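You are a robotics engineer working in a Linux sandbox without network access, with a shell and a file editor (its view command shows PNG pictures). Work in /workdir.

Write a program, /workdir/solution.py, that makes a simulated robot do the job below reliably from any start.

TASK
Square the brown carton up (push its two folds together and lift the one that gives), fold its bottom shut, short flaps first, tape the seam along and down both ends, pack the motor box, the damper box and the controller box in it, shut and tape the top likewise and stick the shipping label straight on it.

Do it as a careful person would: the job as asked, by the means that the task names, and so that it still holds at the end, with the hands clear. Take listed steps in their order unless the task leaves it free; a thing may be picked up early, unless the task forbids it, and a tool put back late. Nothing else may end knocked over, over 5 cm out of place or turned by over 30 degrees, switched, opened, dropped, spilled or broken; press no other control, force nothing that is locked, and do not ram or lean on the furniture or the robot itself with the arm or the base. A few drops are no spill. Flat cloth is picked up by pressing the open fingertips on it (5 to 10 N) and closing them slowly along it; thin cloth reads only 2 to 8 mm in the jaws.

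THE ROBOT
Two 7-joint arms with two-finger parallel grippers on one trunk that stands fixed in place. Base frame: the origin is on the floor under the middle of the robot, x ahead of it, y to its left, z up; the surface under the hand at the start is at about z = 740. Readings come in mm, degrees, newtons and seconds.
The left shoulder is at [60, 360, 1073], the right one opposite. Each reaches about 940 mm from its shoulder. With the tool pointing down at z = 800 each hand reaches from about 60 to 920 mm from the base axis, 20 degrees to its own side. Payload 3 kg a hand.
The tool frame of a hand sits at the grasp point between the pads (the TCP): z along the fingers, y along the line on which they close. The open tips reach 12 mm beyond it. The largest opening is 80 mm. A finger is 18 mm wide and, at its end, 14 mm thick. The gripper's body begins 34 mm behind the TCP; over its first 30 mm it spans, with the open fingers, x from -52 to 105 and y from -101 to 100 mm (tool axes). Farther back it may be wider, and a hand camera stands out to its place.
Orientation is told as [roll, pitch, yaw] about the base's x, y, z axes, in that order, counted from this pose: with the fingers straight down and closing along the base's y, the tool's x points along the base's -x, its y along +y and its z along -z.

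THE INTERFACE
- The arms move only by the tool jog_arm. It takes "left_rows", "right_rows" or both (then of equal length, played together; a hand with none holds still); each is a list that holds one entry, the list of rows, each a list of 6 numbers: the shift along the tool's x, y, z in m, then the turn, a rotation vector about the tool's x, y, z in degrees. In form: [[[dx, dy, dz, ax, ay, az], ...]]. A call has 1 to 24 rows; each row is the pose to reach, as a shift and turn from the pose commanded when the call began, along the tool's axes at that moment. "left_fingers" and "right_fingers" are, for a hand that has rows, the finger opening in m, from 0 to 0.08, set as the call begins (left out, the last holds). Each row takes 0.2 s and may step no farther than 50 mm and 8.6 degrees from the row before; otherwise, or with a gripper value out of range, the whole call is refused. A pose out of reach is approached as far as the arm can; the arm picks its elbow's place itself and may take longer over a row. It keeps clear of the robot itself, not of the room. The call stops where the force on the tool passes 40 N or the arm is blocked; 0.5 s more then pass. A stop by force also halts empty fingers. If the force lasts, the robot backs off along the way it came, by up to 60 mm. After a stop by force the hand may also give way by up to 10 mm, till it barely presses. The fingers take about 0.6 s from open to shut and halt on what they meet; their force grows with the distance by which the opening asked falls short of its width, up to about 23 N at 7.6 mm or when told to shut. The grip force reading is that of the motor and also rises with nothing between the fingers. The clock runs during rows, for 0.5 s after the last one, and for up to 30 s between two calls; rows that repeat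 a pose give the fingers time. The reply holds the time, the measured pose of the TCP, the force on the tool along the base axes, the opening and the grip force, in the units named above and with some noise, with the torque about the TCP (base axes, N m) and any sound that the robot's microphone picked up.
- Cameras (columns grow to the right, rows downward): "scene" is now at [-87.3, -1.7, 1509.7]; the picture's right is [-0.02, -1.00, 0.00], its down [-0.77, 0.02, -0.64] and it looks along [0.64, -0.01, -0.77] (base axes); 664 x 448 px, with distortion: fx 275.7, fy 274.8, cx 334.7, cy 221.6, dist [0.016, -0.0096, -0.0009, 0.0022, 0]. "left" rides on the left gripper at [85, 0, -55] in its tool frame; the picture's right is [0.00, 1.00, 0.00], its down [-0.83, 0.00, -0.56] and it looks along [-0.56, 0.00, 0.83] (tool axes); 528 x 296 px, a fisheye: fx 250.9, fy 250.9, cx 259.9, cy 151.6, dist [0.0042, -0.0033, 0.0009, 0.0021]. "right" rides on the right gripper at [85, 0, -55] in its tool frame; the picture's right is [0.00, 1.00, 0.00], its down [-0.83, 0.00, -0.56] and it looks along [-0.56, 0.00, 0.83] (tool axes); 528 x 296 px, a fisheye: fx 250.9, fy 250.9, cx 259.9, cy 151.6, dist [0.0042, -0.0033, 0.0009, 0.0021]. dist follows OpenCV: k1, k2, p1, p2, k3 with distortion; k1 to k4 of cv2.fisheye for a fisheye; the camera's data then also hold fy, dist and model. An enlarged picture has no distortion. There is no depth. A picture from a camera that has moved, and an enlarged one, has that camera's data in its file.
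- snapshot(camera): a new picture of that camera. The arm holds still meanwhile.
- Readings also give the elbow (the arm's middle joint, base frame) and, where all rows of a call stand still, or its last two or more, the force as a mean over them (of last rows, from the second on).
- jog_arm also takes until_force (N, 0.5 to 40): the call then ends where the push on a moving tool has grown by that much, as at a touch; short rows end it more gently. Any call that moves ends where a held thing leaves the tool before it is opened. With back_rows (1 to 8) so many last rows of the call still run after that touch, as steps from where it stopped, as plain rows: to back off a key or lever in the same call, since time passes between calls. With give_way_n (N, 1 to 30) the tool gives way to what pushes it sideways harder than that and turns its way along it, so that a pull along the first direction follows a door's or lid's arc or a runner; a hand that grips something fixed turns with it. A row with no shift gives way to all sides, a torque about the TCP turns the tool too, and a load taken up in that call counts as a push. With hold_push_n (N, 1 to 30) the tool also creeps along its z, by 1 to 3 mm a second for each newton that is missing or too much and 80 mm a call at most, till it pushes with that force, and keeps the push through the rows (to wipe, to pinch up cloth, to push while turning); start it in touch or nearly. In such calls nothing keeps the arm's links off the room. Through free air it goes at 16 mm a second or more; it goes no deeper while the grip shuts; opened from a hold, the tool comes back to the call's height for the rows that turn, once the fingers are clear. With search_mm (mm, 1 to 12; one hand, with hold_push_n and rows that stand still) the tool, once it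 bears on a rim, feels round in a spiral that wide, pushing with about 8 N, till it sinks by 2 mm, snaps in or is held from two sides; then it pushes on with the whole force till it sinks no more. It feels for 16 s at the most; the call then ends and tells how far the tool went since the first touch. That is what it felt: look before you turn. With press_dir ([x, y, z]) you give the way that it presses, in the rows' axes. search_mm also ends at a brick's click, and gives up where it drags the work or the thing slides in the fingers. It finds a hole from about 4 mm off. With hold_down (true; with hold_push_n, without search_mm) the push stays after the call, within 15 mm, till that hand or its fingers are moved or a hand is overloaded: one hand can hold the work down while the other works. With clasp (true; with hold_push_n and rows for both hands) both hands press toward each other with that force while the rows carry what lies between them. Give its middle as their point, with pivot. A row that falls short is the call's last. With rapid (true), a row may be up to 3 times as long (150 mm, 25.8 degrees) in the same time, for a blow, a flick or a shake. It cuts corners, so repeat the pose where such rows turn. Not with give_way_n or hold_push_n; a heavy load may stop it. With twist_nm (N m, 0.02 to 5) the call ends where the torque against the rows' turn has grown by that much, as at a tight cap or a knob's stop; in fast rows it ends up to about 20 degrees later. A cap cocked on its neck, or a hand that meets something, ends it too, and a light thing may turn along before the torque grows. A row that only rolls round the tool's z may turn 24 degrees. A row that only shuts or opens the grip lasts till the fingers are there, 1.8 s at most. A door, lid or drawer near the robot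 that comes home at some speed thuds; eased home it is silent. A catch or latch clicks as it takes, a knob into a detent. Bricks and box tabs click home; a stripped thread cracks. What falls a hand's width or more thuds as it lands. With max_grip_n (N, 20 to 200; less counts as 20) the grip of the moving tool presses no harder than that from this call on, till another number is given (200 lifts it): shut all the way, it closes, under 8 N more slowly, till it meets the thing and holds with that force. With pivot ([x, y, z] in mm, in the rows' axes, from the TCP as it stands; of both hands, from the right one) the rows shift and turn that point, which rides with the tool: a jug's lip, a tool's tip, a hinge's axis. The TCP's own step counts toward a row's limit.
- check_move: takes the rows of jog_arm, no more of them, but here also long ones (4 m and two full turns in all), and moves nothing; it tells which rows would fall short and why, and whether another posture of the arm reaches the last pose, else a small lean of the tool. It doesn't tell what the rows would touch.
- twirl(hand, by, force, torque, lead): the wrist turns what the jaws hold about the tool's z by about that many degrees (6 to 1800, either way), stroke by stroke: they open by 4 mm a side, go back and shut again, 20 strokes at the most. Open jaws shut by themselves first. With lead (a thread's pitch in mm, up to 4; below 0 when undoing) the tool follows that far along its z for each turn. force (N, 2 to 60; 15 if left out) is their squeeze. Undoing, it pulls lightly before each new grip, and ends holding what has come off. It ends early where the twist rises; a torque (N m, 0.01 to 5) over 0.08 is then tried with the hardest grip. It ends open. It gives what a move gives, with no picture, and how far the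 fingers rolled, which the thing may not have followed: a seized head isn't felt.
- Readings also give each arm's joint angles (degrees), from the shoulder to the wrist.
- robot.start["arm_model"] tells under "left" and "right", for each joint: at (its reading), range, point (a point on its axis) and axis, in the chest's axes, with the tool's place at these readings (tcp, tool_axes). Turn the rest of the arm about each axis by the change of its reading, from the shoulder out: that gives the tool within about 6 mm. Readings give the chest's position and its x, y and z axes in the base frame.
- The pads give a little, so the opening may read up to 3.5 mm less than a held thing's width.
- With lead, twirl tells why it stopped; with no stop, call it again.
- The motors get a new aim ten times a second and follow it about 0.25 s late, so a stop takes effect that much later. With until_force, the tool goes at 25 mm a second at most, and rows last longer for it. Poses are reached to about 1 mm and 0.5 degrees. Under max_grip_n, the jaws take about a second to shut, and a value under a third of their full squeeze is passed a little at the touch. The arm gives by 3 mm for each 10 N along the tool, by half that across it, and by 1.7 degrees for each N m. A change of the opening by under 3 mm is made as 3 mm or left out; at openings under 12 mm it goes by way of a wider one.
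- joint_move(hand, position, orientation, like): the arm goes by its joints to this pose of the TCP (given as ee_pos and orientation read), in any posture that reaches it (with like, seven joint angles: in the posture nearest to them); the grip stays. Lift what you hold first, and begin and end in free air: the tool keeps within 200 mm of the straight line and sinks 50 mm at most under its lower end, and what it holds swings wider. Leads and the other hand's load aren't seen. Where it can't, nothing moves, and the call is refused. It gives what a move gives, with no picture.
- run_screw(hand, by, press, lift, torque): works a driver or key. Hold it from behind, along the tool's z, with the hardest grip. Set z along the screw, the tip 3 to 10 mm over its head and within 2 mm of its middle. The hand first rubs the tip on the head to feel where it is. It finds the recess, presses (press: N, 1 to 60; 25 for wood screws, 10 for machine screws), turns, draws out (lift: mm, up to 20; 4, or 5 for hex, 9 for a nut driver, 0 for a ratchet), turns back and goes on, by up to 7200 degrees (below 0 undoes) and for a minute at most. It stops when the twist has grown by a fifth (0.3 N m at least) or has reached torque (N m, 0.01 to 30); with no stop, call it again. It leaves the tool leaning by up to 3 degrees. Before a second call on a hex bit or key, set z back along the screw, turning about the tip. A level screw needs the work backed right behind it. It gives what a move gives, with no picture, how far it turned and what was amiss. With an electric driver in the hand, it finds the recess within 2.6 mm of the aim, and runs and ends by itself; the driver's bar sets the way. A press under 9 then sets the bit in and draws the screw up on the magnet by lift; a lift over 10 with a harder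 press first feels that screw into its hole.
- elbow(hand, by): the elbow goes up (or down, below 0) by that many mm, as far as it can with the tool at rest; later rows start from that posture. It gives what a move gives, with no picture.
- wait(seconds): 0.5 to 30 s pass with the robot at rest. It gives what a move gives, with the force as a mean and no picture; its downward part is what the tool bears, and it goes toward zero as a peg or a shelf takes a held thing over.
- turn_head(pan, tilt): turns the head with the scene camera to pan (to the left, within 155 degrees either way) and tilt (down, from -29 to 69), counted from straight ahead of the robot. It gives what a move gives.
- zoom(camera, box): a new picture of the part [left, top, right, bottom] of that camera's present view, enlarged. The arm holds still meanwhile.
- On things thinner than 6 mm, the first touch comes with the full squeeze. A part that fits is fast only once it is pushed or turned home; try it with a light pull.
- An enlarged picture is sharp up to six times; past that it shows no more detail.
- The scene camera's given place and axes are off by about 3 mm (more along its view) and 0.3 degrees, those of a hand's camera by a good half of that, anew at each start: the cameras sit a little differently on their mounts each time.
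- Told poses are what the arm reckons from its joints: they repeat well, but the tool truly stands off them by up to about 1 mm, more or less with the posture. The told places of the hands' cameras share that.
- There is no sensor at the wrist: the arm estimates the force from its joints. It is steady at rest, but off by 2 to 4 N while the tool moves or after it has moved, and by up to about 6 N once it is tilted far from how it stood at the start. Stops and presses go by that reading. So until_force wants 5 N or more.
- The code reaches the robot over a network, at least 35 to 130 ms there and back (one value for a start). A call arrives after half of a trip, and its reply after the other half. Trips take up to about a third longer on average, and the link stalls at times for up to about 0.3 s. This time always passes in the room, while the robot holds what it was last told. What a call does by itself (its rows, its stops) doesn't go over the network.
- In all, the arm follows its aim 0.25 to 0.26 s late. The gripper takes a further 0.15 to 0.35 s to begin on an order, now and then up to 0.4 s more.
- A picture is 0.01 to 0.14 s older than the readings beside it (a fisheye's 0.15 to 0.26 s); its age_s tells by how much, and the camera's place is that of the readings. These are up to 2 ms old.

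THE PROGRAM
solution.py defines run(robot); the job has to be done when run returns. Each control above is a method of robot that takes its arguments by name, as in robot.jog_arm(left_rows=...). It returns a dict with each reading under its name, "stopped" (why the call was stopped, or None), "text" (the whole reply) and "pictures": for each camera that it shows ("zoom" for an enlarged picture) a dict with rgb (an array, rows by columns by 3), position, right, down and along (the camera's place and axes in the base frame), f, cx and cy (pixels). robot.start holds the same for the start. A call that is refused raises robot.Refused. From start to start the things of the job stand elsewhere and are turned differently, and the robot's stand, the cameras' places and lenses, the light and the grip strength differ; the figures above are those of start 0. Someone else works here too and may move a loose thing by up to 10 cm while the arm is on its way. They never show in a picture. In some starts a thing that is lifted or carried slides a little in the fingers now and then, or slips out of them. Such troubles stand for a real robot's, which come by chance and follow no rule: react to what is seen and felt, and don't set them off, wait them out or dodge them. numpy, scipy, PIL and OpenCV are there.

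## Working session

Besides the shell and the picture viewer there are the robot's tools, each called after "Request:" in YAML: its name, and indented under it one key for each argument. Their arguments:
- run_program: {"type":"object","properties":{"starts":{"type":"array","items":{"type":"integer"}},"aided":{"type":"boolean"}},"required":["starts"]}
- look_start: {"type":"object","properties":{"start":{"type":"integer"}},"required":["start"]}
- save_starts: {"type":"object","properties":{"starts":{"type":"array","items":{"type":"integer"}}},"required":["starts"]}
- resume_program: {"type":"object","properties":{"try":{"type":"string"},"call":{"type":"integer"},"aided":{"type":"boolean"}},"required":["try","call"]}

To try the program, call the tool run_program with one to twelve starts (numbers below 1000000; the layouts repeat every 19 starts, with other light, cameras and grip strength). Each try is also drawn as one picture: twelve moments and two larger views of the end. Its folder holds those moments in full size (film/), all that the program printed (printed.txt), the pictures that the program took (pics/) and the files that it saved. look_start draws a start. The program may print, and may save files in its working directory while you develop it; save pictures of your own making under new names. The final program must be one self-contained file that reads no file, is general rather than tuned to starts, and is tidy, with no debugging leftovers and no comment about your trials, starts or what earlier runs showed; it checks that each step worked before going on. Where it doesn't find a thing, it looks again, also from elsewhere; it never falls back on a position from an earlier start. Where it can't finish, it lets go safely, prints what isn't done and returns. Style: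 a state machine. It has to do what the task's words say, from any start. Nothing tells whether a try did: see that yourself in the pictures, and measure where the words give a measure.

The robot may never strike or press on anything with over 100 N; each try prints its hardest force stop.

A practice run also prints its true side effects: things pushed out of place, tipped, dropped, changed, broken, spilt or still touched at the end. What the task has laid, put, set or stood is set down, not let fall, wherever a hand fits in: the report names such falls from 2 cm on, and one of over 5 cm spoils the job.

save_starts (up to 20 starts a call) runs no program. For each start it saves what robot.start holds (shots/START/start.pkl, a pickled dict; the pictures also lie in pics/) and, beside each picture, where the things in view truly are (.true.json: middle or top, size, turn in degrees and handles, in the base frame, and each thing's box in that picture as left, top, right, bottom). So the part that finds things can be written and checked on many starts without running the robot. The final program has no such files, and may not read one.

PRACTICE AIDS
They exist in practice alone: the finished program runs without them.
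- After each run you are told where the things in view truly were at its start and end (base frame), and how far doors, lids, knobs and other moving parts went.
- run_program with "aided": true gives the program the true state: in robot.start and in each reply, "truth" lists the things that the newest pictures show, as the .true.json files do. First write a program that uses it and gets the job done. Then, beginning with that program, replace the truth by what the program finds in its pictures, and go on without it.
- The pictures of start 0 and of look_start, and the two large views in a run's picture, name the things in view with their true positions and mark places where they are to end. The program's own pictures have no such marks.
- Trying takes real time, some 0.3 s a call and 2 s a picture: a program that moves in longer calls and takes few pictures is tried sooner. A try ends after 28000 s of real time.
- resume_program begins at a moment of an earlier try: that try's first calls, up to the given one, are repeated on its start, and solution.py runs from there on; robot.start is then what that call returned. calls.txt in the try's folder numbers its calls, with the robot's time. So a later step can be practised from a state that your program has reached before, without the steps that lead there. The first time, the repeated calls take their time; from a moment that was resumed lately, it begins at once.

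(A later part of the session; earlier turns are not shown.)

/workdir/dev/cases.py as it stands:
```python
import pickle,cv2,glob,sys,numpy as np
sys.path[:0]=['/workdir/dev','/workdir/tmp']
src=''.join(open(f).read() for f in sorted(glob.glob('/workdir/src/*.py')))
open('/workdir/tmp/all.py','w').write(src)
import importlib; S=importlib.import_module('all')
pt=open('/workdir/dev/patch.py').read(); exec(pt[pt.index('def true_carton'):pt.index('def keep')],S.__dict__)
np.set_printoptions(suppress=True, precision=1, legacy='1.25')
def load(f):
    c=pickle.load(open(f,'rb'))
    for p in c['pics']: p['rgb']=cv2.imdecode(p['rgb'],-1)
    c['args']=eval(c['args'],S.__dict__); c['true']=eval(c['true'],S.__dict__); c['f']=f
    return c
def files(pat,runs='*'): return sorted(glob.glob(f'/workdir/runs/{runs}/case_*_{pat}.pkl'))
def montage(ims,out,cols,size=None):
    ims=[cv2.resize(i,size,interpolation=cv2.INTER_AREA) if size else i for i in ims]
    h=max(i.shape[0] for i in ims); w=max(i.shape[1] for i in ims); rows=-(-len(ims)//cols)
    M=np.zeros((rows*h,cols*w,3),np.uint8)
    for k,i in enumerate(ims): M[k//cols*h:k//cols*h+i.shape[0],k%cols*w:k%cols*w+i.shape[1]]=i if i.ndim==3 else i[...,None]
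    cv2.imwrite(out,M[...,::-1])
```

View /workdir/tmp/m.png

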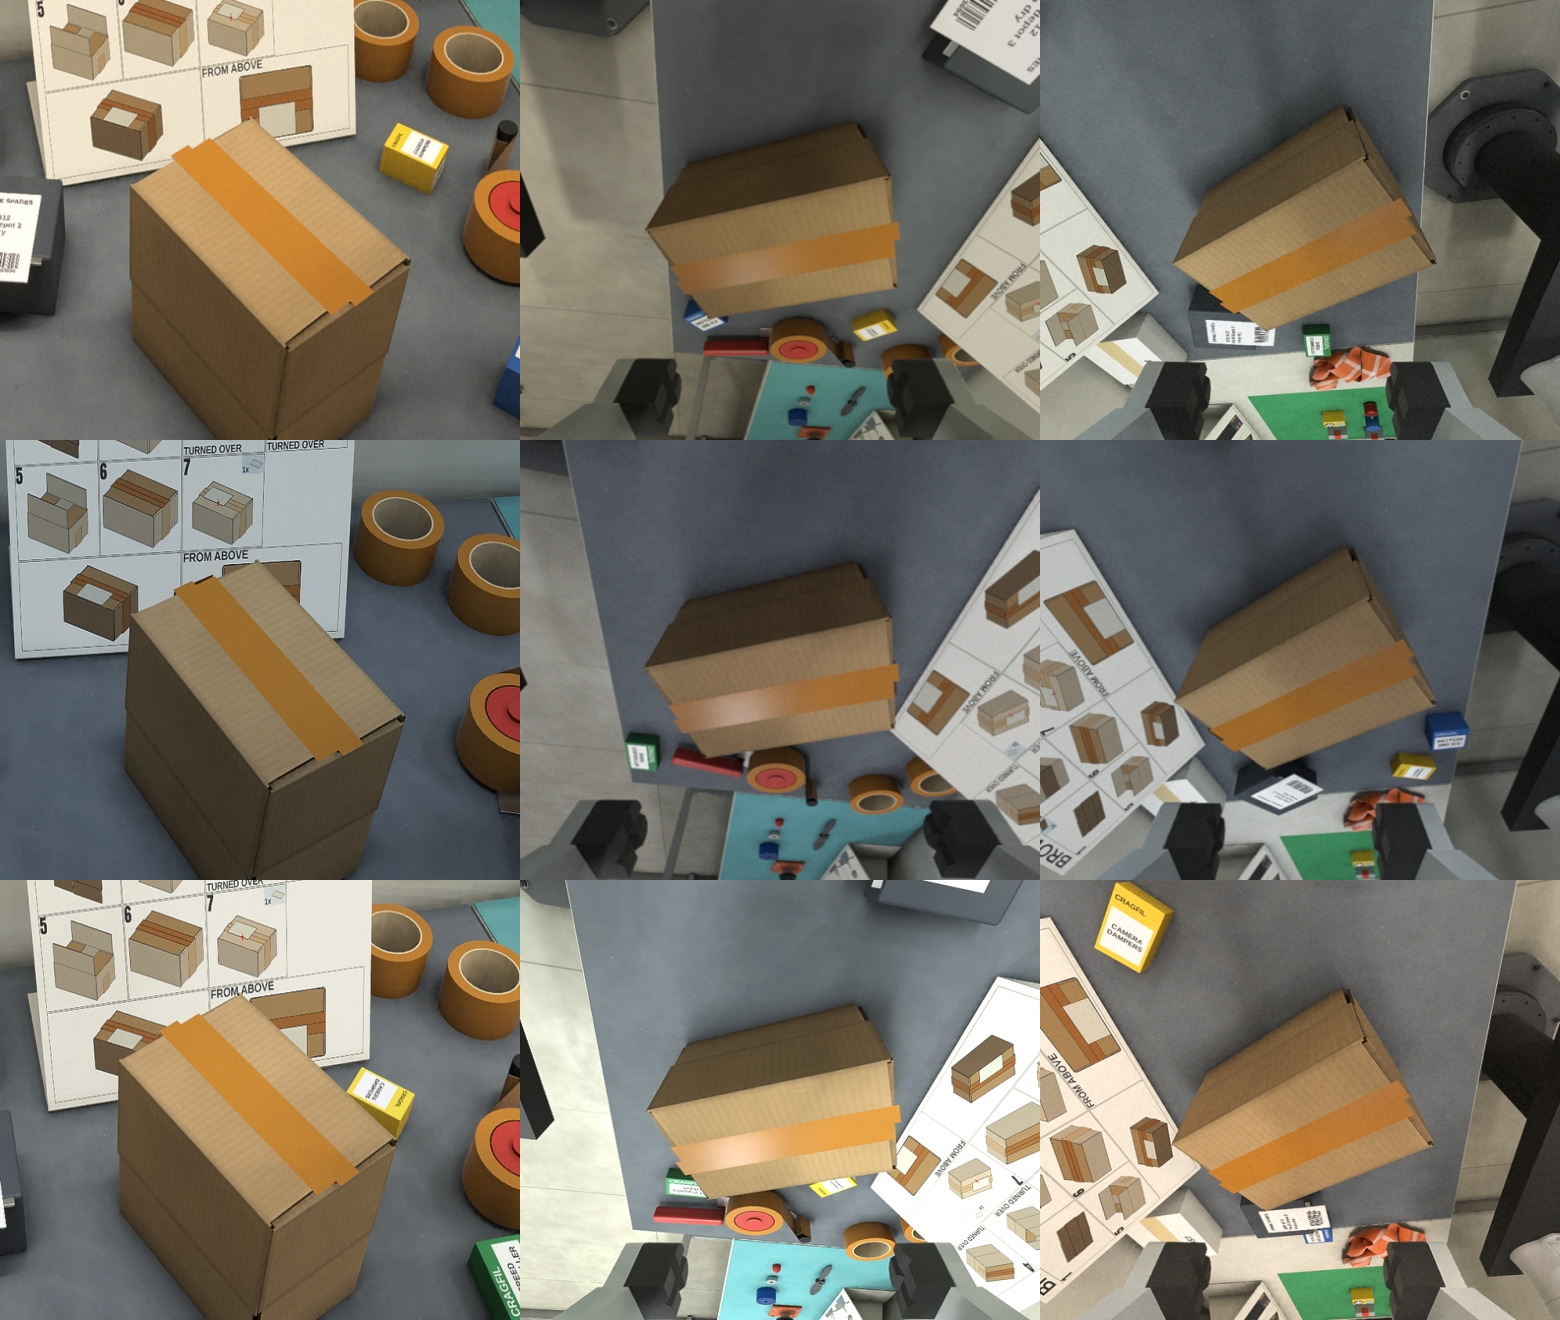

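```bash
cd /workdir && cat dev/tp.py; cat dev/x_hold.py; for s in 64 71 74 69; do echo == $s; python dev/tp.py 086_start$s 0 | cut -c1-260; done
```

```text
"""compact taping log: python dev/tp.py run [nth tape visit] [max lines]"""
import sys,re,glob
sys.path[:0]=['/workdir/dev','/workdir/tmp']
import cases; from all import *
run=glob.glob(f'/workdir/runs/{sys.argv[1]}*')[0]; nth=int(sys.argv[2]) if len(sys.argv)>2 else 0
txt=open(run+'/moves.txt').read(); sec=[s for s in txt.split('\n== ') if s.startswith('tape ')][nth]; n=sec.split()[1]
c=eval([l for l in open(run+'/states.txt') if l.split()[0]==n][-1].split(' ',1)[1])['carton']; print(cases.S.brief(c), re.findall('true C.*',txt[:txt.index('== tape '+n)])[-1])
for l in sec.split('\n'):
    m=re.match(r'(\d+) .*(lay_tape|take_gun|lay_gun):\d+ \| r (\[.*?\]) F(\[.*?\]) w(\d+) q\S+(.*)',l)
    if m:
        p=(np.array(eval(m[3]))-c.at(up=c.rim))@np.array([c.e,c.n,Z]).T; print(m[1],m[2],p.round().astype(int).tolist(),(np.array(eval(m[4]))@np.array([c.e,c.n,Z]).T).round().astype(int).tolist(),m[5],m[6].replace('heard: ','')[:70],end='')
    elif 'held red' in l: print('  ',re.findall(r'\[.*?\]',l)[0],re.findall(r'\[.*?\]',l)[-1])
    elif 'see_' in l or 'true C' in l: print(l[:110])

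_glide=Arms.glide; SHUT={}
def glide(s,*a,**k):
    hs=[h for h in HANDS if h in k]
    if k.get('grip') is not None:
        for h in hs: SHUT[h]=k['grip']==0
    _glide(s,*a,**k)
    fr=[f.name for f in traceback.extract_stack()]
    for h in hs:
        if (SHUT.get(h) and not(h=='left' and ('tape' in fr or 'rub_label' in fr or 'lay_label' in fr)) and not {'turn_carton','nudge'}&set(fr)) or 'lay_label' in fr and h=='right' and s.aim[h][0][2]<900:
            s.robot.snapshot(camera=h); p,R=s.pose(h); T=s.robot.truth
            c=[(np.linalg.norm(np.array(t['centre'])-p),n,t) for n,t in T.items() if t['n']==s.robot.n and n in('red tape gun','shipping label',*BOX_SIZES)]
            if c and min(c)[0]<130:
                _,n,t=min(c); s.robot.log.write(f"      held {n[:8]} {(R.T@(np.array(t['centre'])-p)).round().astype(int).tolist()} yaw {t['yaw']} tilt {t['tilt']} c {t['centre']} z {t['foot_top_z']}"+(f" h {(R.T@(np.array(t['handles'][0])-p)).round().astype(int).tolist()}" if 'handles' in t else '')+'\n')
Arms.glide=glide; MAX_TROUBLE=3
== 64
C(476.2 -100.8 34.6 bottom up 87.0 48.0 47.5 86 86 False) true C(477.5 -100.0 35.0 bottom up 87.4 45.4 45.5 93.2 92.2 False)
169 take_gun [-99, -286, -104] [1, 2, -2] 46 170 take_gun [-99, -284, -149] [2, 1, 0] 46 171 take_gun [-94, -289, -148] [3, 1, -1] 46 172 take_gun [-94, -289, -148] [0, 2, 0] 22    [-42, 17, 14] [48, 0, -15]
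   [-42, 17, 14] [48, 0, -15]
177 lay_tape [169, 1, 137] [-1, 2, -1] 22    [-42, 18, 14] [48, 0, -15]
179 lay_tape [149, 0, 182] [4, 3, -2] 22  !! rip, rip   [-41, 18, 15] [47, 0, -15]
181 lay_tape [135, 0, 200] [0, 2, -1] 22  !! rip   [-42, 17, 15] [47, 0, -14]
183 lay_tape [134, 1, 198] [1, 3, 5] 22    [-41, 18, 15] [47, 0, -15]
185 lay_tape [87, 0, 198] [1, 2, 6] 22  !! rip   [-41, 17, 15] [47, 0, -15]
189 lay_tape [-53, 0, 193] [-1, 3, 12] 22  !! rip, rip, rip190 lay_tape [-189, 0, 151] [0, 1, 7] 22  !! rip, rip, rip, rip191 lay_tape [-236, 1, 150] [-1, 4, 7] 22  !! rip   [-41, 18, 15] [47, -2, -15]
193 lay_tape [-244, 1, 132] [-3, 2, 0] 22    [-42, 17, 14] [47, 1, -15]
195 lay_tape [-241, 1, 96] [-6, 3, -1] 22  !! rip, rip   [-41, 17, 14] [47, 1, -15]
197 lay_tape [-225, 1, 236] [-1, 2, -2] 22  !! snap198 lay_tape [-221, 0, 243] [-1, 1, 0] 22    [-42, 18, 14] [47, 0, -15]
201 lay_gun [-221, 0, 304] [-1, 3, -1] 22    [-41, 17, 15] [47, 0, -15]
203 lay_gun [-100, -285, -73] [0, 2, -4] 22 204 lay_gun [-100, -285, -131] [0, 2, -4] 22    [-42, 18, 14] [47, 0, -16]
206 lay_gun [-100, -285, -148] [1, 1, 2] 22    [-41, 17, 15] [48, 0, -15]
208 lay_gun [-100, -285, -148] [1, 1, -1] 50 209 lay_gun [-100, -285, -100] [1, 2, -1] 50     see_carton  C(475.9 -98.9 34.8 bottom up 87.0 98.0 94.0 90 90 False) 0.8s
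      true C(476.0 -98.0 35.0 bottom up 87.4 90.4 90.4 93.1 92.2 False)
    see_tape  True 0.0s
== 71
C(628.3 -258.9 9.8 bottom up 88.2 46.5 48.0 86 86 False) true C(628.0 -260.0 10.0 bottom up 87.5 42.0 44.9 94.0 90.2 False)
148 take_gun [-8, -368, -104] [1, 0, 0] 46 149 take_gun [-7, -367, -149] [0, 0, 0] 46 150 take_gun [0, -368, -148] [1, 1, -2] 46 151 take_gun [0, -368, -149] [3, 0, -1] 22    [-40, 17, 14] [48, 0, -16]
   [-39, 18, 15] [49, 1, -15]
156 lay_tape [168, 0, 137] [0, 0, -3] 22    [-40, 18, 14] [50, 1, -16]
158 lay_tape [149, 0, 182] [5, -1, -5] 22  !! rip, rip   [-38, 18, 15] [49, 0, -15]
160 lay_tape [135, 0, 200] [1, 1, -4] 22    [-40, 18, 15] [49, 0, -15]
162 lay_tape [134, 0, 195] [2, 1, 4] 22  !! rip   [-39, 17, 14] [49, 0, -15]
164 lay_tape [87, 0, 196] [3, 0, 3] 22  !! rip   [-39, 17, 14] [49, 0, -15]
168 lay_tape [-52, 0, 190] [2, 1, 7] 22  !! rip, rip, rip169 lay_tape [-188, 0, 149] [1, 1, 2] 23  !! rip, rip, rip, rip170 lay_tape [-235, 1, 146] [2, 2, 2] 23  !! rip   [-38, 19, 14] [50, -3, -15]
172 lay_tape [-242, 0, 130] [-3, 0, -4] 22    [-40, 17, 15] [49, 1, -15]
174 lay_tape [-240, 0, 94] [-4, 1, -3] 22  !! rip, rip   [-39, 16, 15] [49, 2, -15]
176 lay_tape [-223, 1, 234] [-1, 0, -6] 22  !! snap177 lay_tape [-220, 0, 241] [0, -1, -5] 22    [-40, 16, 14] [50, 2, -15]
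180 lay_gun [-220, 0, 300] [0, 1, -5] 22    [-40, 16, 14] [49, 2, -15]
182 lay_gun [-7, -368, 12] [0, -1, -4] 22 183 lay_gun [-7, -368, -131] [-2, 0, -6] 22    [-41, 17, 14] [48, 0, -16]
185 lay_gun [-7, -368, -148] [2, 0, 2] 22    [-40, 18, 14] [49, 0, -16]
187 lay_gun [-7, -369, -148] [0, 0, 0] 50 188 lay_gun [-7, -368, -101] [1, 1, -3] 50     see_carton  C(627.6 -256.6 9.8 bottom up 88.5 92.0 98.0 90 90 False) 0.6s
      true C(628.0 -257.0 10.0 bottom up 87.4 90.3 90.3 93.9 90.3 False)
    see_tape  True 0.0s
== 74
C(529.2 -285.2 26.7 bottom up 86.2 44.5 45.0 86 86 False) true C(528.5 -284.5 26.0 bottom up 87.4 43.1 46.5 91.6 93.6 False)
164 take_gun [-230, -295, -103] [0, 1, 2] 46 165 take_gun [-230, -295, -148] [0, 1, 3] 46 166 take_gun [-225, -297, -148] [0, -1, 1] 46 167 take_gun [-223, -297, -148] [1, 3, 7] 22    [-41, 19, 14] [47, 0, -15]
   [-42, 17, 15] [47, 0, -15]
172 lay_tape [169, 0, 138] [4, 1, 0] 22    [-42, 18, 15] [47, 1, -15]
174 lay_tape [148, 0, 181] [7, 1, -4] 22  !! rip   [-42, 19, 14] [47, -1, -15]
176 lay_tape [133, 0, 200] [4, 2, -2] 22    [-43, 18, 15] [47, 0, -14]
178 lay_tape [134, 0, 199] [4, 2, 5] 22  !! snap, rip   [-42, 17, 14] [46, 0, -15]
180 lay_tape [87, 0, 199] [4, 3, 7] 22  !! rip   [-42, 18, 15] [46, 0, -14]
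184 lay_tape [-54, 0, 192] [5, 2, 8] 23  !! rip, rip, rip185 lay_tape [-189, 0, 150] [4, 0, 3] 23  !! rip, rip, rip, rip186 lay_tape [-238, 0, 149] [3, 2, 2] 23  !! rip   [-40, 20, 14] [48, -4, -15]
188 lay_tape [-244, 0, 133] [1, 2, 0] 22    [-42, 16, 13] [47, 1, -15]
190 lay_tape [-241, 0, 97] [0, 1, 0] 23    [-43, 16, 14] [47, 2, -14]
192 lay_tape [-252, 0, 135] [4, 0, -2] 23    [-43, 15, 14] [47, 2, -15]
194 lay_tape [-237, -1, 97] [3, 2, -3] 23    [-44, 14, 13] [47, 3, -14]
196 lay_tape [-252, 0, 135] [4, 1, -3] 23    [-44, 14, 13] [46, 4, -14]
198 lay_tape [-232, 0, 223] [3, 2, -1] 23 199 lay_tape [-222, 0, 244] [4, 2, -2] 23    [-44, 15, 14] [47, 3, -14]
202 lay_gun [-222, 0, 304] [4, 0, -3] 23  !! snap   [-44, 15, 14] [46, 3, -14]
204 lay_gun [-231, -296, -45] [-1, 0, -4] 22 205 lay_gun [-231, -296, -131] [-1, 0, -4] 22    [-43, 18, 15] [46, 1, -14]
207 lay_gun [-230, -295, -149] [0, 0, 2] 22    [-43, 18, 15] [46, 1, -14]
209 lay_gun [-231, -294, -148] [0, -1, 1] 50 210 lay_gun [-230, -295, -100] [0, 0, 1] 50     see_carton  C(528.5 -283.0 27.1 bottom up 85.8 85.5 83.5 90 90 False) 0.9s
      true C(527.5 -282.0 26.0 bottom up 87.4 90.4 90.1 91.6 93.5 False)
    see_tape  False 0.0s
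== 69
C(577.5 -261.5 25.9 bottom up 86.8 45.5 47.5 86 86 False) true C(577.5 -261.0 25.0 bottom up 87.4 42.7 45.3 95.1 91.3 False)
148 take_gun [-179, -280, -104] [-3, 1, 0] 46 149 take_gun [-178, -280, -149] [-1, 0, 3] 46 150 take_gun [-173, -284, -149] [1, 0, 0] 46 151 take_gun [-173, -283, -148] [1, 0, 0] 22    [-41, 17, 14] [48, -1, -15]
   [-42, 17, 14] [48, 0, -15]
156 lay_tape [168, 0, 137] [3, 0, -2] 22    [-42, 18, 14] [47, 1, -15]
158 lay_tape [149, -1, 181] [6, 1, -6] 23  !! rip   [-40, 19, 14] [47, -1, -15]
160 lay_tape [134, 0, 200] [4, 0, -3] 22  !! rip   [-42, 18, 13] [48, 0, -16]
162 lay_tape [134, 1, 198] [4, -1, 5] 22  !! rip   [-42, 17, 14] [47, 0, -15]
164 lay_tape [87, 0, 198] [3, 0, 5] 22  !! rip   [-41, 17, 14] [47, -1, -15]
168 lay_tape [-53, 1, 192] [3, -1, 7] 22  !! rip, rip, rip169 lay_tape [-188, 0, 150] [4, -2, 1] 23  !! rip, rip, rip, rip170 lay_tape [-237, 0, 148] [4, -2, 2] 23  !! rip   [-40, 20, 13] [48, -3, -15]
172 lay_tape [-244, 0, 133] [-2, 1, -3] 22    [-41, 17, 14] [48, 1, -15]
174 lay_tape [-239, 0, 96] [-1, 0, -1] 23    [-42, 16, 13] [48, 1, -15]
176 lay_tape [-252, 0, 134] [1, 0, -6] 23    [-42, 16, 14] [48, 1, -15]
178 lay_tape [-235, 0, 96] [-3, -1, -1] 23    [-42, 15, 13] [48, 3, -15]
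180 lay_tape [-253, 0, 134] [2, 0, -5] 23    [-43, 14, 14] [48, 2, -14]
182 lay_tape [-228, 0, 229] [1, 0, -5] 23 183 lay_tape [-222, 0, 243] [1, -2, -5] 23    [-42, 16, 14] [47, 1, -14]
186 lay_gun [-222, 0, 303] [0, -1, -4] 22  !! snap   [-43, 16, 14] [47, 1, -14]
188 lay_gun [-179, -280, -75] [-1, 0, -4] 22 189 lay_gun [-179, -280, -130] [-3, -2, -1] 22    [-35, 17, 32] [53, 0, 2]
191 lay_gun [-178, -280, -133] [-4, 2, 2] 22  !! stopped in row 4 (right hand): the force on the tool passed its li
```

```bash
cd /workdir && cat src/d_poses.py; cat src/e_arms.py
```

```text
# ---------------------------------------------------------------- where the hands go

def pressing_pose(carton, spot, camera, up=0):
    """Shut fingertips on the flat carton, to slide it."""
    return placed(carton.at(*spot, 10.5 + spot[0] / 60 + up), pitched(heading(carton.yaw + camera)), (0, 0, 12))


def raking_pose(box, lean, aside, twist, gap=0, back=0):
    """Shut fingertips behind a box, to push it along its e; the hand leans over it, or stands upright and twisted."""
    point = box.at(-box.length / 2 - gap - 14 * abs(sin(twist)), aside, box.height)
    return placed(point, pitched(-heading(box.yaw + twist), -lean), (-9 * cos(twist), 0, back - 6 + lean / 9))


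def backing_pose(carton, shear, back=0, up=0):
    """The left fingertips behind the lying carton's left fold, leaning away as the wall comes up."""
    lean = np.interp(shear, (32, 60), (0, 22))
    point = carton.at(-LONG / 2 - 1 - back, 0, 2 + up + 18 * sin(lean))
    return placed(point, pitched(-carton.e, lean), (-9, 0, 12))


def raising_pose(carton, shear, push=0, up=0):
    """One right finger behind the right fold and, once that is up, the other on the upper wall."""
    depth = np.interp(shear, (2, 15, 30, 60, 78, 100, 135), (-3.7, -3, 1, 7.5, 12.5, 13.5, 15))
    along = LONG / 2 + SHORT * cos(shear) + CARD * sin(shear) + depth * max(-0.18, -cos(shear) / sin(shear))
    height = CARD + SHORT * sin(shear) - CARD * cos(shear) - depth
    return placed(carton.at(along - push, 0, height + up), rolled(carton.e, 10), (0, -40, 12))


def lifting_pose(carton, back=0):
    """The left jaws round the upper flap on the near side of the lying carton."""
    point = carton.at(SHORT * cos(carton.shear), -107, 1.5 * CARD + SHORT * sin(carton.shear))
    return placed(point, frame(heading(carton.yaw + 75), -carton.e), (0, 0, back))


def tipping_way(carton, shift, swing, site):
    """The left hand's way with the lying carton: up, tipped while it shifts and swings, and down on a site."""
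    point, axes = lifting_pose(carton)
    middle = carton.at(SHORT / 2 * cos(carton.shear), 0, CARD + SHORT / 2 * sin(carton.shear))
    start, end = Thing(*middle[:2], carton.yaw), Thing(*(middle[:2] + shift), carton.yaw + swing)
    keys = ([(start, 110, 0)] + [(start.toward(end, pitch / 65), 168, pitch) for pitch in (15, 40, 65)]
            + [(end, 145, 90), (site, 140, 90), (site, LONG_HINGE + FLAP, 90)])
    return [placed(place.at(up=height), turn(place.e, -pitch) @ turn(Z, place.yaw - carton.yaw) @ axes,
                   axes.T @ (middle - point)) for place, height, pitch in keys]


def pinching_pose(carton, back=0):
    """The left jaws round the left long flap, from above."""
    flap = Z * cos(carton.left) - carton.n * sin(carton.left)
    axes = frame(carton.e * sin(15) - flap * cos(15), -carton.e)
    return placed(carton.at(-10, 77, carton.rim) + 56 * flap, axes, (0, 0, back))


def short_flap_pose(carton, hand, angle, radius, lean=15, gap=0):
    """A hand's inner finger on the outside of its short flap."""
    out = -SIDE[hand] * carton.e
    point = (carton.at(up=carton.rim - 4) + out * LONG / 2 + radius * (Z * cos(angle) - out * sin(angle))
             + (7.75 + gap) * (out * cos(angle) + Z * sin(angle)))
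    return placed(point, rolled(out, lean), (0, 47, 6))


def long_flap_pose(carton, hand, angle, radius=None):
    """A hand's fingertips on the outside of its long flap."""
    out = SIDE[hand] * carton.n
    radius = radius or np.interp(angle, (35, 50, 70, 86), (58, 52, 42, 38))
    normal = out * cos(angle) + Z * sin(angle)
    point = carton.at(up=carton.rim) + 77 * out + radius * (Z * cos(angle) - out * sin(angle))
    return touching(point + normal * CARD / 2, pitched(out, np.interp(angle, (-60, 0), (50, 35))), normal)


def spreading_pose(carton, hand, angle, radius, gap=0):
    """A hand's fingertips on the inside of its long flap, which stands out by `angle`."""
    out = SIDE[hand] * carton.n
    normal = Z * sin(angle) - out * cos(angle)
    point = carton.at(up=carton.rim) + 75 * out + radius * (Z * cos(angle) + out * sin(angle))
    return touching(point + gap * normal, pitched(out, 22), normal)


def seam_holding_pose(carton, up):
    """The left fingertips on both long flaps near the close end of the seam."""
    axes = pitched(heading(carton.yaw + 140), 35)
    return placed(carton.at(-65, 0, carton.rim + up), axes, (7.3, 0, 11.3))


def side_holding_pose(carton, up, out=0):
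    """The left fingertips on the carton's left edge, clear of the tape."""
    return placed(carton.at(30, 64 + out, carton.rim + up), pitched(carton.n, 35), (7.3, 0, 11.3))


GUN_LEAN = 18.5
ROLLER = np.array([-185.5, -32, 0])


def gun_grip(gun, along=-44, lean=GUN_LEAN):
    """The jaws on the handle, leaning so that its end bears on the camera's housing and the gun cannot droop."""
    return gun.at(along, -18, 29), pitched(-gun.e, lean)


def taping_pose(carton, along, up, tilt=0, longer=0):
    """The right hand with the gun's roller at a place in the plane of the seam."""
    axes = frame(carton.n, Z * cos(tilt) - carton.e * sin(tilt))
    point, _ = placed(carton.at(along, 0, carton.rim + up), axes, ROLLER - longer * X)
    return point, axes @ turn(Y, -GUN_LEAN)


def clasping_pose(carton, hand, roll, lift, gap):
    """A hand's fingertips on its side wall, the carton rolled away from the robot by `roll`."""
    length, height = carton.outline
    along, up = (-3, 25) if carton.stance == ON_END else (-30, 40)
    out, rolling = SIDE[hand] * carton.n, turn(carton.n, roll)
    middle = carton.at(up=(height * cos(roll) + length * sin(roll)) / 2 + lift)
    point = middle + rolling @ (along * carton.e + up * Z) + out * (SHORT / 2 + CARD + gap)
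    camera = rolling @ -carton.e
    slant = roll / 8 - (max(0, carton.yaw - 20) if hand == "left" else 0)
    return touching(point, turn(np.cross(out, camera), slant) @ frame(-out, camera), out)


def box_grip(box, lean=0, along=0, dip=10):
    return box.at(along, 0, box.base + box.height - dip), pitched(box.e, -lean)


@dataclass(frozen=True)
class Berth:
    """Where a box goes in the carton, and the hold on it that keeps the hand off the walls."""
    across: float
    base: float
    sidestep: float
    hold: tuple


BERTHS = {"motor box": Berth(42, 5, 0, (30, -8, 7)),
          "damper box": Berth(-24, 7, -8, (18, 25, 4)),
          "controller box": Berth(25, 55, 0, (20, -5, 7))}


def packed_box(carton, name):
    berth = BERTHS[name]
    return Block(*carton.at(0, berth.across)[:2], carton.yaw + 90, *BOX_SIZES[name], berth.base)


def packing_way(name, box, carton):
    """The right hand's way with a box: up, and round to over the carton."""
    hold = BERTHS[name].hold
    grip, goal = box_grip(box, *hold), box_grip(packed_box(carton, name), *hold)
    height = carton.at(up=carton.rim + FLAP + 16 + box.height)[2]
    lifted = shifted(grip, Z * (height - grip[0][2]))
    return [lifted] + swinging("right", lifted, (np.array([carton.x, carton.y, height]), goal[1]), grip)


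def stuck_label(carton):
    return Label(*carton.at(0, 35)[:2], carton.yaw, carton.rim + 1.7)


@dataclass(frozen=True)
class Pinch:
    """How the right hand takes the label: its pitch, its camera's side and its slew in the label's plane."""
    pitch: float
    side: int
    slew: float


def peeling_pose(label, pinch, out, up):
    """The jaws above and below the label's free end."""
    axes = frame(-label.e * cos(pinch.pitch) - Z * sin(pinch.pitch), pinch.side * label.n)
    return label.at(out, 0, label.up + up), axes @ turn(Y, -pinch.side * pinch.slew)


def laying_pose(label, pinch, out, up):
    """The jaws that hold the label by one end, `out` from where its other end is to lie."""
    return peeling_pose(label, replace(pinch, pitch=55), out - 57, up)


def dabbing_pose(label, along, across, up):
    """The left fingertips on the label, leaning away from the right hand."""
    return touching(label.at(along, across, label.up + up), pitched(heading(label.yaw + 150), 30), Z)


def viewing_pose(point, distance, azimuth):
    """A hand with its camera looking down at a point from one side."""
    side = heading(azimuth)
    return placed(point + distance * (side * cos(57) + Z * sin(57)), pitched(side, 8), (85, 0, -55))


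def swinging(hand, start, end, taken):
    """Poses from one to the other, turning the way round that the wrist can since it took up a pose."""
    def wrist_yaw(pose):
        joints, marks = postures(hand, pose)
        return bearing(pose[0] - SHOULDER[hand]) + SIDE[hand] * (joints[marks.argmax(), 6] if len(marks) else 0)

    rough = wrist_yaw(end) - wrist_yaw(taken)
    angle = rough + wrap(bearing(end[1][:, 0]) - bearing(start[1][:, 0]) - rough)
    unturned = end[0], turn(Z, -angle) @ end[1]
    steps = [(between(start, unturned, share), share) for share in (0.25, 0.5, 0.75, 1)]
    return [(point, turn(Z, angle * share) @ axes) for (point, axes), share in steps]


# ---------------------------------------------------------------- moving

GIVE = 0.3
WARY = {"until_force": 14}
FINGERS_DOWN = np.diag([-1.0, 1, -1])
REST = {"left": (np.array([390.0, 600, 1120]), pitched(heading(150))),
        "right": (np.array([430.0, -500, 1120]), pitched(heading(-135)))}


class Slip(Trouble):
    """What a hand held has left it."""


class Arms:
    """Both arms, moved by poses in the base frame."""

    def __init__(self, robot):
        self.robot = robot
        self.reading = robot.start
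        self.aim = {hand: self.pose(hand) for hand in HANDS}
        self.heard = Counter()

    def pose(self, hand):
        axes = Rotation.from_euler("xyz", self.reading[f"{hand}_orientation"], degrees=True).as_matrix()
        return np.array(self.reading[f"{hand}_ee_pos"], float), axes @ FINGERS_DOWN

    def force(self, hand):
        return np.array(self.reading[f"{hand}_wrist_force"], float)

    def width(self, hand):
        return self.reading[f"{hand}_grip_width"]

    def settle(self, reply, aims):
        """Take in a move's reply; raise if the move did not get through."""
        self.reading = reply
        self.aim.update(aims)
        for sounds in re.findall("heard: (.*)", reply["text"]):
            self.heard.update(re.findall(r"\w+", sounds))
        astray = "out of reach" in reply["text"] and any(
            np.linalg.norm(self.pose(hand)[0] - aim[0]) > 8 for hand, aim in aims.items())
        if reply["stopped"] or astray:
            self.aim.update({hand: self.pose(hand) for hand in aims})
            reason = reply["stopped"] or "a pose was out of reach"
            raise Slip(reason) if "left the tool" in reason else Trouble(reason)

    def glide(self, step=40, swing=7, grip=None, mode=(), **ways):
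        """Take one hand, or both in step, through poses: at most `step` and `swing` a row."""
        paths = {hand: [self.aim[hand]] for hand in ways}
        for goals in zip(*ways.values()):
            legs = [(hand, paths[hand][-1], goal) for hand, goal in zip(ways, goals)]
            rows = int(np.ceil(max(max(1, np.linalg.norm(b[0] - a[0]) / step,
                                       np.degrees(Rotation.from_matrix(a[1].T @ b[1]).magnitude()) / swing)
                                   for _, a, b in legs)))
            for hand, a, b in legs:
                paths[hand] += [between(a, b, (row + 1) / rows) for row in range(rows)]
        for first in range(1, len(paths[next(iter(ways))]), 24):
            call, aims = dict(mode), {}
            for hand, path in paths.items():
                (origin, axes), poses = self.aim[hand], path[first:first + 24]
                call[f"{hand}_rows"] = [[
                    (axes.T @ (point - origin) / 1000).tolist()
                    + Rotation.from_matrix(axes.T @ turned).as_rotvec(degrees=True).tolist()
                    for point, turned in poses]]
                if grip is not None and first == 1:
                    call[f"{hand}_fingers"] = min(80.0, grip) / 1000
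                aims[hand] = poses[-1]
            self.settle(self.robot.jog_arm(**call), aims)

    def move(self, hand, *poses, **how):
        self.glide(**{hand: poses}, **how)

    def press(self, hand, force, *poses, **how):
        """Go through poses, creeping along the fingers so as to press with a force."""
        self.move(hand, *poses, mode={"hold_push_n": force}, **how)
        point, axes = self.aim[hand]
        creep = (self.pose(hand)[0] - point - GIVE * self.force(hand)) @ axes[:, 2]
        self.aim[hand] = point + creep * axes[:, 2], axes

    def bear_down(self, hand, force):
        """Let a level hand rise or sink till it bears down with a force; tell how far it rose."""
        point, axes = self.aim[hand]
        self.move(hand, *[self.aim[hand]] * 8, mode={"hold_push_n": force, "press_dir": (axes.T @ -Z).tolist()})
        rise = (self.pose(hand)[0] - point - GIVE / 2 * self.force(hand))[2]
        self.aim[hand] = point + rise * Z, axes
        return rise

    def move_both(self, pose_of, thing, *keys, **how):
        """Both hands through the poses that pose_of(thing, hand, *key) gives."""
        self.glide(**{hand: [pose_of(thing, hand, *key) for key in keys] for hand in HANDS}, **how)

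    def shift(self, hand, *shifts, **how):
        self.move(hand, *[shifted(self.aim[hand], shift) for shift in shifts], **how)

    def grip(self, hand, opening):
        self.move(hand, *[self.aim[hand]] * 3, grip=opening)
        return self.width(hand)

    def travel(self, hand, poses, then=None):
        """Go through free air to the first of some poses that has a way, in the posture for the pose to come."""
        for pose in poses:
            angles = Rotation.from_matrix(pose[1] @ FINGERS_DOWN).as_euler("xyz", degrees=True)
            try:
                reply = self.robot.joint_move(hand=hand, position=pose[0].tolist(), orientation=angles.tolist(),
                                              like=best_posture(hand, then or pose).tolist())
            except self.robot.Refused:
                continue
            return self.settle(reply, {hand: pose})
        raise Trouble(f"the {hand} arm finds no way there")

    def raise_elbow(self, hand):
        self.settle(self.robot.elbow(hand=hand, by=150), {})

    def rest(self, *hands):
        for hand in hands:
            if np.linalg.norm(self.aim[hand][0] - REST[hand][0]) > 1:
                self.travel(hand, [REST[hand]])
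```

```bash
cd /workdir && cat dev/patch.py; cat dev/build.py; sed -n 172,176p runs/086_start62/calls.txt | cut -c1-300; cat src/c_things.py
```

```text
# ---- development aid (not part of the final program)
import json, pickle, traceback, time, sys
from PIL import Image
np.set_printoptions(suppress=True, precision=1, legacy='1.25')
class Spy:
    def __init__(s, robot):
        s.robot=robot; s.Refused=robot.Refused; s.n=RESUME[0] if RESUME else 0; s.truth={}; s.log=open('moves.txt','w'); s.peak=0
        s.start=dict(robot.start)
        if RESUME:
            if 'left_ee_pos' not in s.start: s.start=dict(s.wait(seconds=0.5))
            s.start['pictures']={c:s.snapshot(camera=c)['pictures'][c] for c in('scene','left','right')}
        s.take(s.start)
    def take(s,r):
        for t in r.get('truth',[]): s.truth[t['name']]=dict(t,n=s.n)
    def __getattr__(s,name):
        def call(**k):
            s.n+=1
            fr=[f for f in traceback.extract_stack() if f.name in Job.__dict__ and f.name!='run' or f.name=='<module>'][-9:]; fr=[fr[0]]+[f for f in fr if f.name!='<module>']; where=' '.join(f'{f.name}:{f.lineno}' for f in fr[1:][:1]+fr[2:][-1:])
            try: r=getattr(s.robot,name)(**k)
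            except s.Refused as e:
                s.log.write(f'{s.n} {name} {where} REFUSED {e}\n'); s.log.flush(); raise
            s.take(r)
            for p in r.get('pictures',{}).values(): p['truth']=r.get('truth'); p['n']=s.n; p['camera_name']=k.get('camera')
            if 'left_ee_pos' in r:
                hs=[h for h in HANDS if h+'_rows' in k or k.get('hand')==h]
                ex=[l for l in r['text'].split('\n') if l and not l.startswith(('clock','left_','right_','chest','head','left joints','right joints','stops so far'))]
                s.log.write(f"{s.n} {r['clock']} {name[:3]} {where} "+' '.join(f"| {h[0]} {np.round(r[h+'_ee_pos']).astype(int).tolist()} F{np.round(r[h+'_wrist_force']).astype(int).tolist()} w{r[h+'_grip_width']:.0f} q{np.round(r[h+'_joint angles']).astype(int).tolist()}".replace(', ',',') for h in hs)+(' !! '+' / '.join(ex) if ex else '')+'\n'); s.log.flush()
                if any('reach' in l for l in ex): print('   reach',s.n,where,ex[0][:170])
            return r
        return call
def true_carton(T,guess):
    c=T['brown carton']; w=T['brown carton back wall']; now=lambda k,d: T[k]['now'] if k in T and T[k]['n']>=c['n']-2 else d
    f=np.array(c['centre']); b=np.array(w['centre']); shear=180-w['now']
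    if c['tilt']<45: return Carton(f[0],f[1],c['yaw'],LYING,shear)
    m=(f+b)/2; st=UPRIGHT if m[2]<820 else ON_END if m[2]<861 else BOTTOM_UP
    ref=guess.yaw if guess and guess.stance!=LYING else -20
    if st==ON_END: yaw=ref+wrap(c['yaw']-90-ref,180); m=m-37*heading(yaw)
    else: yaw=ref+wrap(c['yaw']-ref,180)
    if st==ON_END: return Carton(m[0],m[1],yaw,st,90,90,90,90,90)
    end='top' if st==UPRIGHT else 'bottom'; g=guess if guess and guess.stance==st else Carton(0,0,0,st)
    near,far=('right','left') if st==UPRIGHT else('left','right')
    return Carton(m[0],m[1],yaw,st,shear if st==BOTTOM_UP else 180-shear,now(f'brown carton back {end} flap',g.left),now(f'brown carton front {end} flap',g.right),now(f'brown carton {near} {end} flap',g.near),now(f'brown carton {far} {end} flap',g.far))
def true_thing(T,name,guess=None):
    if name==GUN: t=T['red tape gun']; return Gun(*t['centre'][:2],t['yaw'])
    if name==LABEL: t=T['shipping label']; return Label(*t['centre'][:2],t['yaw']+270,t['centre'][2]-TABLE)
    t=T[name]; yaw=t['yaw']+(90 if name=='damper box' else 0)
    if guess: yaw=guess.yaw+wrap(yaw-guess.yaw,90 if name=='motor box' else 180)
    return Block(*t['centre'][:2],yaw,*BOX_SIZES[name])
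def true_bench(T):
    o=np.array(T['landing cloth']['centre'][:2])-[495,389] if 'landing cloth' in T else np.array([50,-50]); o=np.round(o/50)*50
    t=T.get('carton leaflet') or print('   no leaflet') or dict(centre=[o[0]+835,o[1]-120],yaw=-90)
    return Bench(335+o[0],330+o[1],Block(*t['centre'][:2],t['yaw']+90,193,420,265))
def brief(t):
    return type(t).__name__[0]+'('+' '.join(f'{v:.1f}' if isinstance(v,float) else str(v) for v in t.__dict__.values())+')' if isinstance(t,Thing) else str(t)
def keep(kind,pics,args,true):
    name=f"case_{pics[-1]['n']:03d}_{kind}.pkl"
    pickle.dump(dict(kind=kind,pics=[{k:(cv2.imencode('.png',v)[1] if k=='rgb' else v) for k,v in p.items()} for p in pics],args=repr(args),true=repr(true)),open(name,'wb'))
def instrument(spy):
    G=globals(); init=View.__init__
    def keeping(s,picture,*a,**k): init(s,picture,*a,**k); s.picture=dict(picture,table_tint=s.table_tint,position=s.origin)
    View.__init__=keeping
    def wrapit(fn,true_of=lambda a:None):
        real=G.get(fn)
        if not real: return
        def f(*a):
            isv=lambda x: isinstance(x,View) or isinstance(x,list) and x and isinstance(x[0],View)
            pics=[v.picture for x in a if isv(x) for v in (x if isinstance(x,list) else [x])]; rest=tuple(x for x in a if not isv(x))
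            try: true=true_of(a) if spy.truth else None
            except KeyError as e: true=None
            keep(fn+('_'+a[0][:3] if isinstance(a[0],str) else ''),pics,rest,true)
            t0=time.process_time(); err=None
            try: r=real(*a)
            except Trouble as e: r='FAILED '+str(e); err=e
            spy.log.write(f'    {fn} {a[0] if isinstance(a[0],str) else ""} {brief(r)} {time.process_time()-t0:.1f}s\n'+(f'      true {brief(true)}\n' if true else ''))
            if MODE=='aided' and true and fn in('see','see_carton') and pics[0]['camera_name']!='scene': return true
            if err: raise err
            return r
        G[fn]=f
    T=spy.truth
    fresh=lambda k: T[k]['n']>=spy.n-2 or None
    wrapit('see_bench')
    wrapit('spot',lambda a:true_thing(T,a[0]))
    wrapit('see',lambda a:true_thing(T,a[0],a[2]))
    wrapit('spot_carton',lambda a:true_carton(T,a[2][0]))
    wrapit('see_carton',lambda a:fresh('brown carton') and true_carton(T,a[1][0]))
    for fn in('see_tape','see_packed','see_label','see_held'): wrapit(fn)
FIELDS=('bench','carton','outcome','things','squaring_site','folding_site','taping_site','gun_home','done')
def run(robot):
    spy=Spy(robot); instrument(spy); job=Job(spy); out=open('states.txt','w'); t0=time.time()
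    names=[n for n,f in Job.__dict__.items() if callable(f) and n in STATE_NAMES]
    for n in names:
        def w(f=getattr(job,n),n=n):
            out.write(f"{spy.n} {dict({k:getattr(job,k) for k in FIELDS},state=n,err=job.eyes.scene_error.tolist(),aim={h:(a[0].tolist(),a[1].tolist()) for h,a in job.arms.aim.items()})!r}\n"); out.flush()
            spy.log.write(f'== {n} {spy.n}\n')
            if n in STOP_AT: print('stopping at',n,spy.n); raise SystemExit
            try: return f()
            except (Trouble,spy.Refused): raise
            except Exception: traceback.print_exc(file=sys.stdout); raise
        w.__name__=n; setattr(job,n,w)
    state=job.survey
    if RESUME:
        d=eval(RESUME[1]); state=getattr(job,d.pop('state')); job.arms.aim={h:(np.array(a[0]),np.array(a[1])) for h,a in d.pop('aim').items()}; job.eyes.scene_error=np.array(d.pop('err')); job.__dict__.update(d)
    if MAX_TROUBLE is not None:
        lg=job.let_go; count=[0]
        def let_go():
            count[0]+=1
            if count[0]>MAX_TROUBLE: print('too much trouble',spy.n); raise SystemExit
            return lg()
        job.let_go=let_go
    try: job.run(state)
    except SystemExit: pass
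    json.dump(spy.truth,open('truth.json','w'))
    print('calls',spy.n,'real',round(time.time()-t0))
STATE_NAMES='survey clear_table slide_carton square stand_carton turn_for_short_flaps fold_short_flaps turn_for_long_flaps fold_long_flaps tape roll_over spread_flaps pack raise_flaps lay_label rub_label'.split()
STOP_AT=(); MAX_TROUBLE=1
"""python dev/build.py [final | aided | blind] [try call]  -> solution.py"""
import sys,glob,re
mode=sys.argv[1]
src=''.join(open(f).read() for f in sorted(glob.glob('/workdir/src/*.py')))
if mode!='final':
    res='None'
    extra=[a for a in sys.argv if a.endswith('.py')][1:]; sys.argv=[a for a in sys.argv if a not in extra]
    if len(sys.argv)>3:
        run=glob.glob(f'/workdir/runs/{sys.argv[2]}*')[0]
        for l in open(run+'/states.txt'):
            k,rest=l.split(' ',1)
            if k==sys.argv[3]: res=repr((int(k),rest.strip()))
        assert res!='None'
    src+=f'\nMODE={mode!r}\nRESUME={res}\n'+open('/workdir/dev/patch.py').read()
    for f in extra: src+=open(f).read()
open('/workdir/solution.py','w').write(src)
172 356.3 s jog_arm
173 356.6 s snapshot
174 362.2 s jog_arm
175 366.6 s jog_arm
176 366.7 s snapshot


# ---------------------------------------------------------------- things

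@dataclass(frozen=True)
class Thing:
    """Something on the table. Its own axes are e, along its yaw, and n, to the left of that."""
    x: float
    y: float
    yaw: float

    @property
    def e(self):
        return heading(self.yaw)

    @property
    def n(self):
        return heading(self.yaw + 90)

    def at(self, along=0, across=0, up=0):
        return np.array([self.x, self.y, TABLE + up]) + along * self.e + across * self.n

    def spread(self, points):
        """Points given in the thing's own axes, in the base frame."""
        return self.at() + points @ np.array([self.e, self.n, Z])

    def part(self, along, across, *size):
        return Block(*self.at(along, across)[:2], self.yaw, *size)

    def moved(self, shift):
        return replace(self, x=self.x + shift[0], y=self.y + shift[1])

    def offset(self, other):
        return np.hypot(self.x - other.x, self.y - other.y)

    def toward(self, other, share):
        return replace(self, x=self.x + (other.x - self.x) * share, y=self.y + (other.y - self.y) * share,
                       yaw=self.yaw + (other.yaw - self.yaw) * share)


@dataclass(frozen=True)
class Block(Thing):
    length: float
    width: float
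    height: float
    base: float = 0

    def solids(self):
        return [self.spread(grid((-self.length / 2, self.length / 2), (-self.width / 2, self.width / 2),
                                 (self.base, self.base + self.height)))]

    def blocks(self):
        return [self]

    def quarter_turns(self):
        """The same block, told with its axes in each of the four directions."""
        sizes = [(self.length, self.width), (self.width, self.length)] * 2
        return [replace(self, yaw=wrap(self.yaw + 90 * turns), length=length, width=width)
                for turns, (length, width) in enumerate(sizes)]

    def lengthwise(self):
        """Those of its quarter turns in which e lies along its longer side."""
        return [turned for turned in self.quarter_turns() if turned.width <= turned.length]

    def points(self):
        """Points all over its footprint, on the table and at the height to which it is lifted."""
        shares = np.linspace(-0.5, 0.5, 5)
        return self.spread(grid(shares * self.length, shares * self.width, (0, 75)))

    def distance(self, points):
        """How near some points come. Heights are known well, so a gap in height counts double."""
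        local = (points - self.at()) @ np.array([self.e, self.n, Z]).T
        outside = (np.abs(local) - (self.length / 2, self.width / 2, self.height)) * (1, 1, 2)
        return (np.linalg.norm(np.maximum(outside, 0), axis=1) + np.minimum(outside.max(1), 0)).min()


@dataclass(frozen=True)
class Gun(Thing):
    """The tape gun on its side; e runs from the handle to the roller."""

    def solids(self):
        """Its red parts: the handle and the hub of the roll."""
        hub = [36 * X + 10 * Y + 55 * Z + 38 * heading(angle) for angle in range(0, 360, 20)]
        return [self.spread(grid((-152, -26), (-29, -7), (12, 46))), self.spread(np.array(hub))]

    def blocks(self):
        return [self.part(-89, -18, 126, 24, 48), self.part(36, 10, 106, 106, 58),
                self.part(110, -30, 90, 66, 58)]


@dataclass(frozen=True)
class Label(Thing):
    """The shipping label on its feeder; e points to the end that stands free."""
    up: float = 75

    def solids(self):
        return [self.spread(grid((-57, 57), (-38, 38), (self.up,)))]

    def blocks(self):
        return [self.part(-26, 0, 118, 120, 75), self.part(0, 0, 114, 76, 76)]


LYING, BOTTOM_UP, ON_END, UPRIGHT = "lying", "bottom up", "on end", "upright"
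LONG, SHORT, CARD, FLAP = 220.0, 150.5, 3.5, 75.0
LONG_HINGE, SHORT_HINGE = 51.3, 47.5


@dataclass(frozen=True)
class Carton(Thing):
    """The carton. Lying, x and y are the middle of the wall it lies on; else those of its outline.

    shear is the angle between its walls; the flap angles are those of the upper flaps, left,
    right, near and far, counted inward from straight up.
    """
    stance: str
    shear: float = 90
    left: float = 0
    right: float = 0
    near: float = 0
    far: float = 0
    sealed: bool = False

    @property
    def rim(self):
        """Height of the upper long flaps' hinges."""
        return 2 * LONG_HINGE + (FLAP if self.stance == BOTTOM_UP else 1)

    @property
    def outline(self):
        """Length along e and height of the carton with one end shut and the other open."""
        size = LONG + 2 * CARD, 2 * LONG_HINGE + 1 + FLAP
        return size[::-1] if self.stance == ON_END else size

    def solids(self):
        """The corners of its walls and flaps."""
        slant = heading(self.shear) * SHORT / 2
        lower = 90 if self.stance == UPRIGHT else 0
        panels = []
        for middle, along, size, hinge, upper in (
                (slant, -X, LONG, LONG_HINGE, self.left), (-slant, X, LONG, LONG_HINGE, self.right),
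                (-X * LONG / 2, -unit(slant), SHORT, SHORT_HINGE, self.near),
                (X * LONG / 2, unit(slant), SHORT, SHORT_HINGE, self.far)):
            out = np.cross(along, Z)
            middle = middle + out * CARD / 2
            panels.append(middle + grid((-.5, .5), (-.5, .5), (-1, 1)) @ [along * size, out * CARD, Z * hinge])
            for end, angle in ((Z, upper), (-Z, lower)):
                axes = [along * (size - 3), (out * cos(angle) + end * sin(angle)) * CARD,
                        (end * cos(angle) - out * sin(angle)) * FLAP]
                panels.append(middle + end * hinge + grid((-.5, .5), (-.5, .5), (0, 1)) @ axes)
        panels = np.array(panels)
        if self.stance == LYING:
            panels = (panels + slant + CARD * Y) @ [X, Z, -Y]
        elif self.stance == ON_END:
            panels = panels @ [-Z, Y, X] + (FLAP / 2 - 0.5, 0, LONG / 2 + CARD)
        else:
            panels = panels + Z * (self.rim - LONG_HINGE)
        return list(self.spread(panels))

    def points(self):
        """Points all over its walls and flaps."""
        weights = np.array([np.kron(np.kron([a, 1 - a], [.5, .5]), [b, 1 - b])
                            for a in np.linspace(0, 1, 7) for b in (0, .5, 1)])
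        return np.vstack(weights @ np.array(self.solids()))

    def blocks(self):
        corners = (np.vstack(self.solids()) - self.at()) @ np.array([self.e, self.n, Z]).T
        low, high = corners.min(0), corners.max(0)
        return [self.part(*(low + high)[:2] / 2, *(high - low)[:2], high[2])]


BOX_SIZES = {"motor box": (56, 56, 50), "damper box": (70, 45, 35), "controller box": (90, 52, 30)}

# What stands round the free part of the table, from its front left corner: the next work place,
# the outgoing parcel and two spare rolls of tape.
NEIGHBOURS = [(300, 210, 600, 400, 45), (560, -135, 170, 170, 70), (510, -885, 108, 108, 48), (600, -785, 108, 108, 48)]


@dataclass(frozen=True)
class Bench:
    """The free part of the table: its front and left edges, and the foot of the leaflet at its back."""
    front: float
    left: float
    leaflet: Block

    def holds(self, box):
        x, y, _ = box.points().T
        return x.min() > self.front + 10 and y.min() > self.left - 895 and y.max() < self.left

    def blocks(self):
        slope = [self.leaflet.part(100 + 0.64 * (height - 54), 0, 200, self.leaflet.width, height)
                 for height in range(54, 271, 54)]
        columns = [Block(*SHOULDER[hand][:2], 0, 230, 230, 600) for hand in HANDS]
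        neighbours = [Block(self.front + ahead, self.left + across, 0, *size) for ahead, across, *size in NEIGHBOURS]
        return slope + columns + neighbours


HAND_BODY = np.vstack([
    grid((-20, 20), np.linspace(-101, 101, 15), (-34,)),
    grid((-30, 30), np.linspace(-98, 98, 9), (-70, -100)),
    grid((-52,), (-13, 13), (-45, -85)),
    [(x, y, z) for y in (-14, 14) for x, z in ((50, -58), (75, -58), (95, -45), (110, -65), (88, -80))],
    [(52 * cos(a), 52 * sin(a), z) for a in range(0, 360, 45) for z in (-110, -160, -210, -260)]])


def hand_points(pose, opening=80):
    half = opening / 2
    fingers = np.vstack([grid((-9, 9), (-half - 14, -half, half, half + 14), (12, 0)),
                         grid((-10, 10), (-half - 24, half + 24), (-20,))])
    return pose[0] + np.vstack([HAND_BODY, fingers]) @ pose[1].T


def clearance(points, things):
    return min((block.distance(points) for thing in things for block in thing.blocks()), default=999)
```

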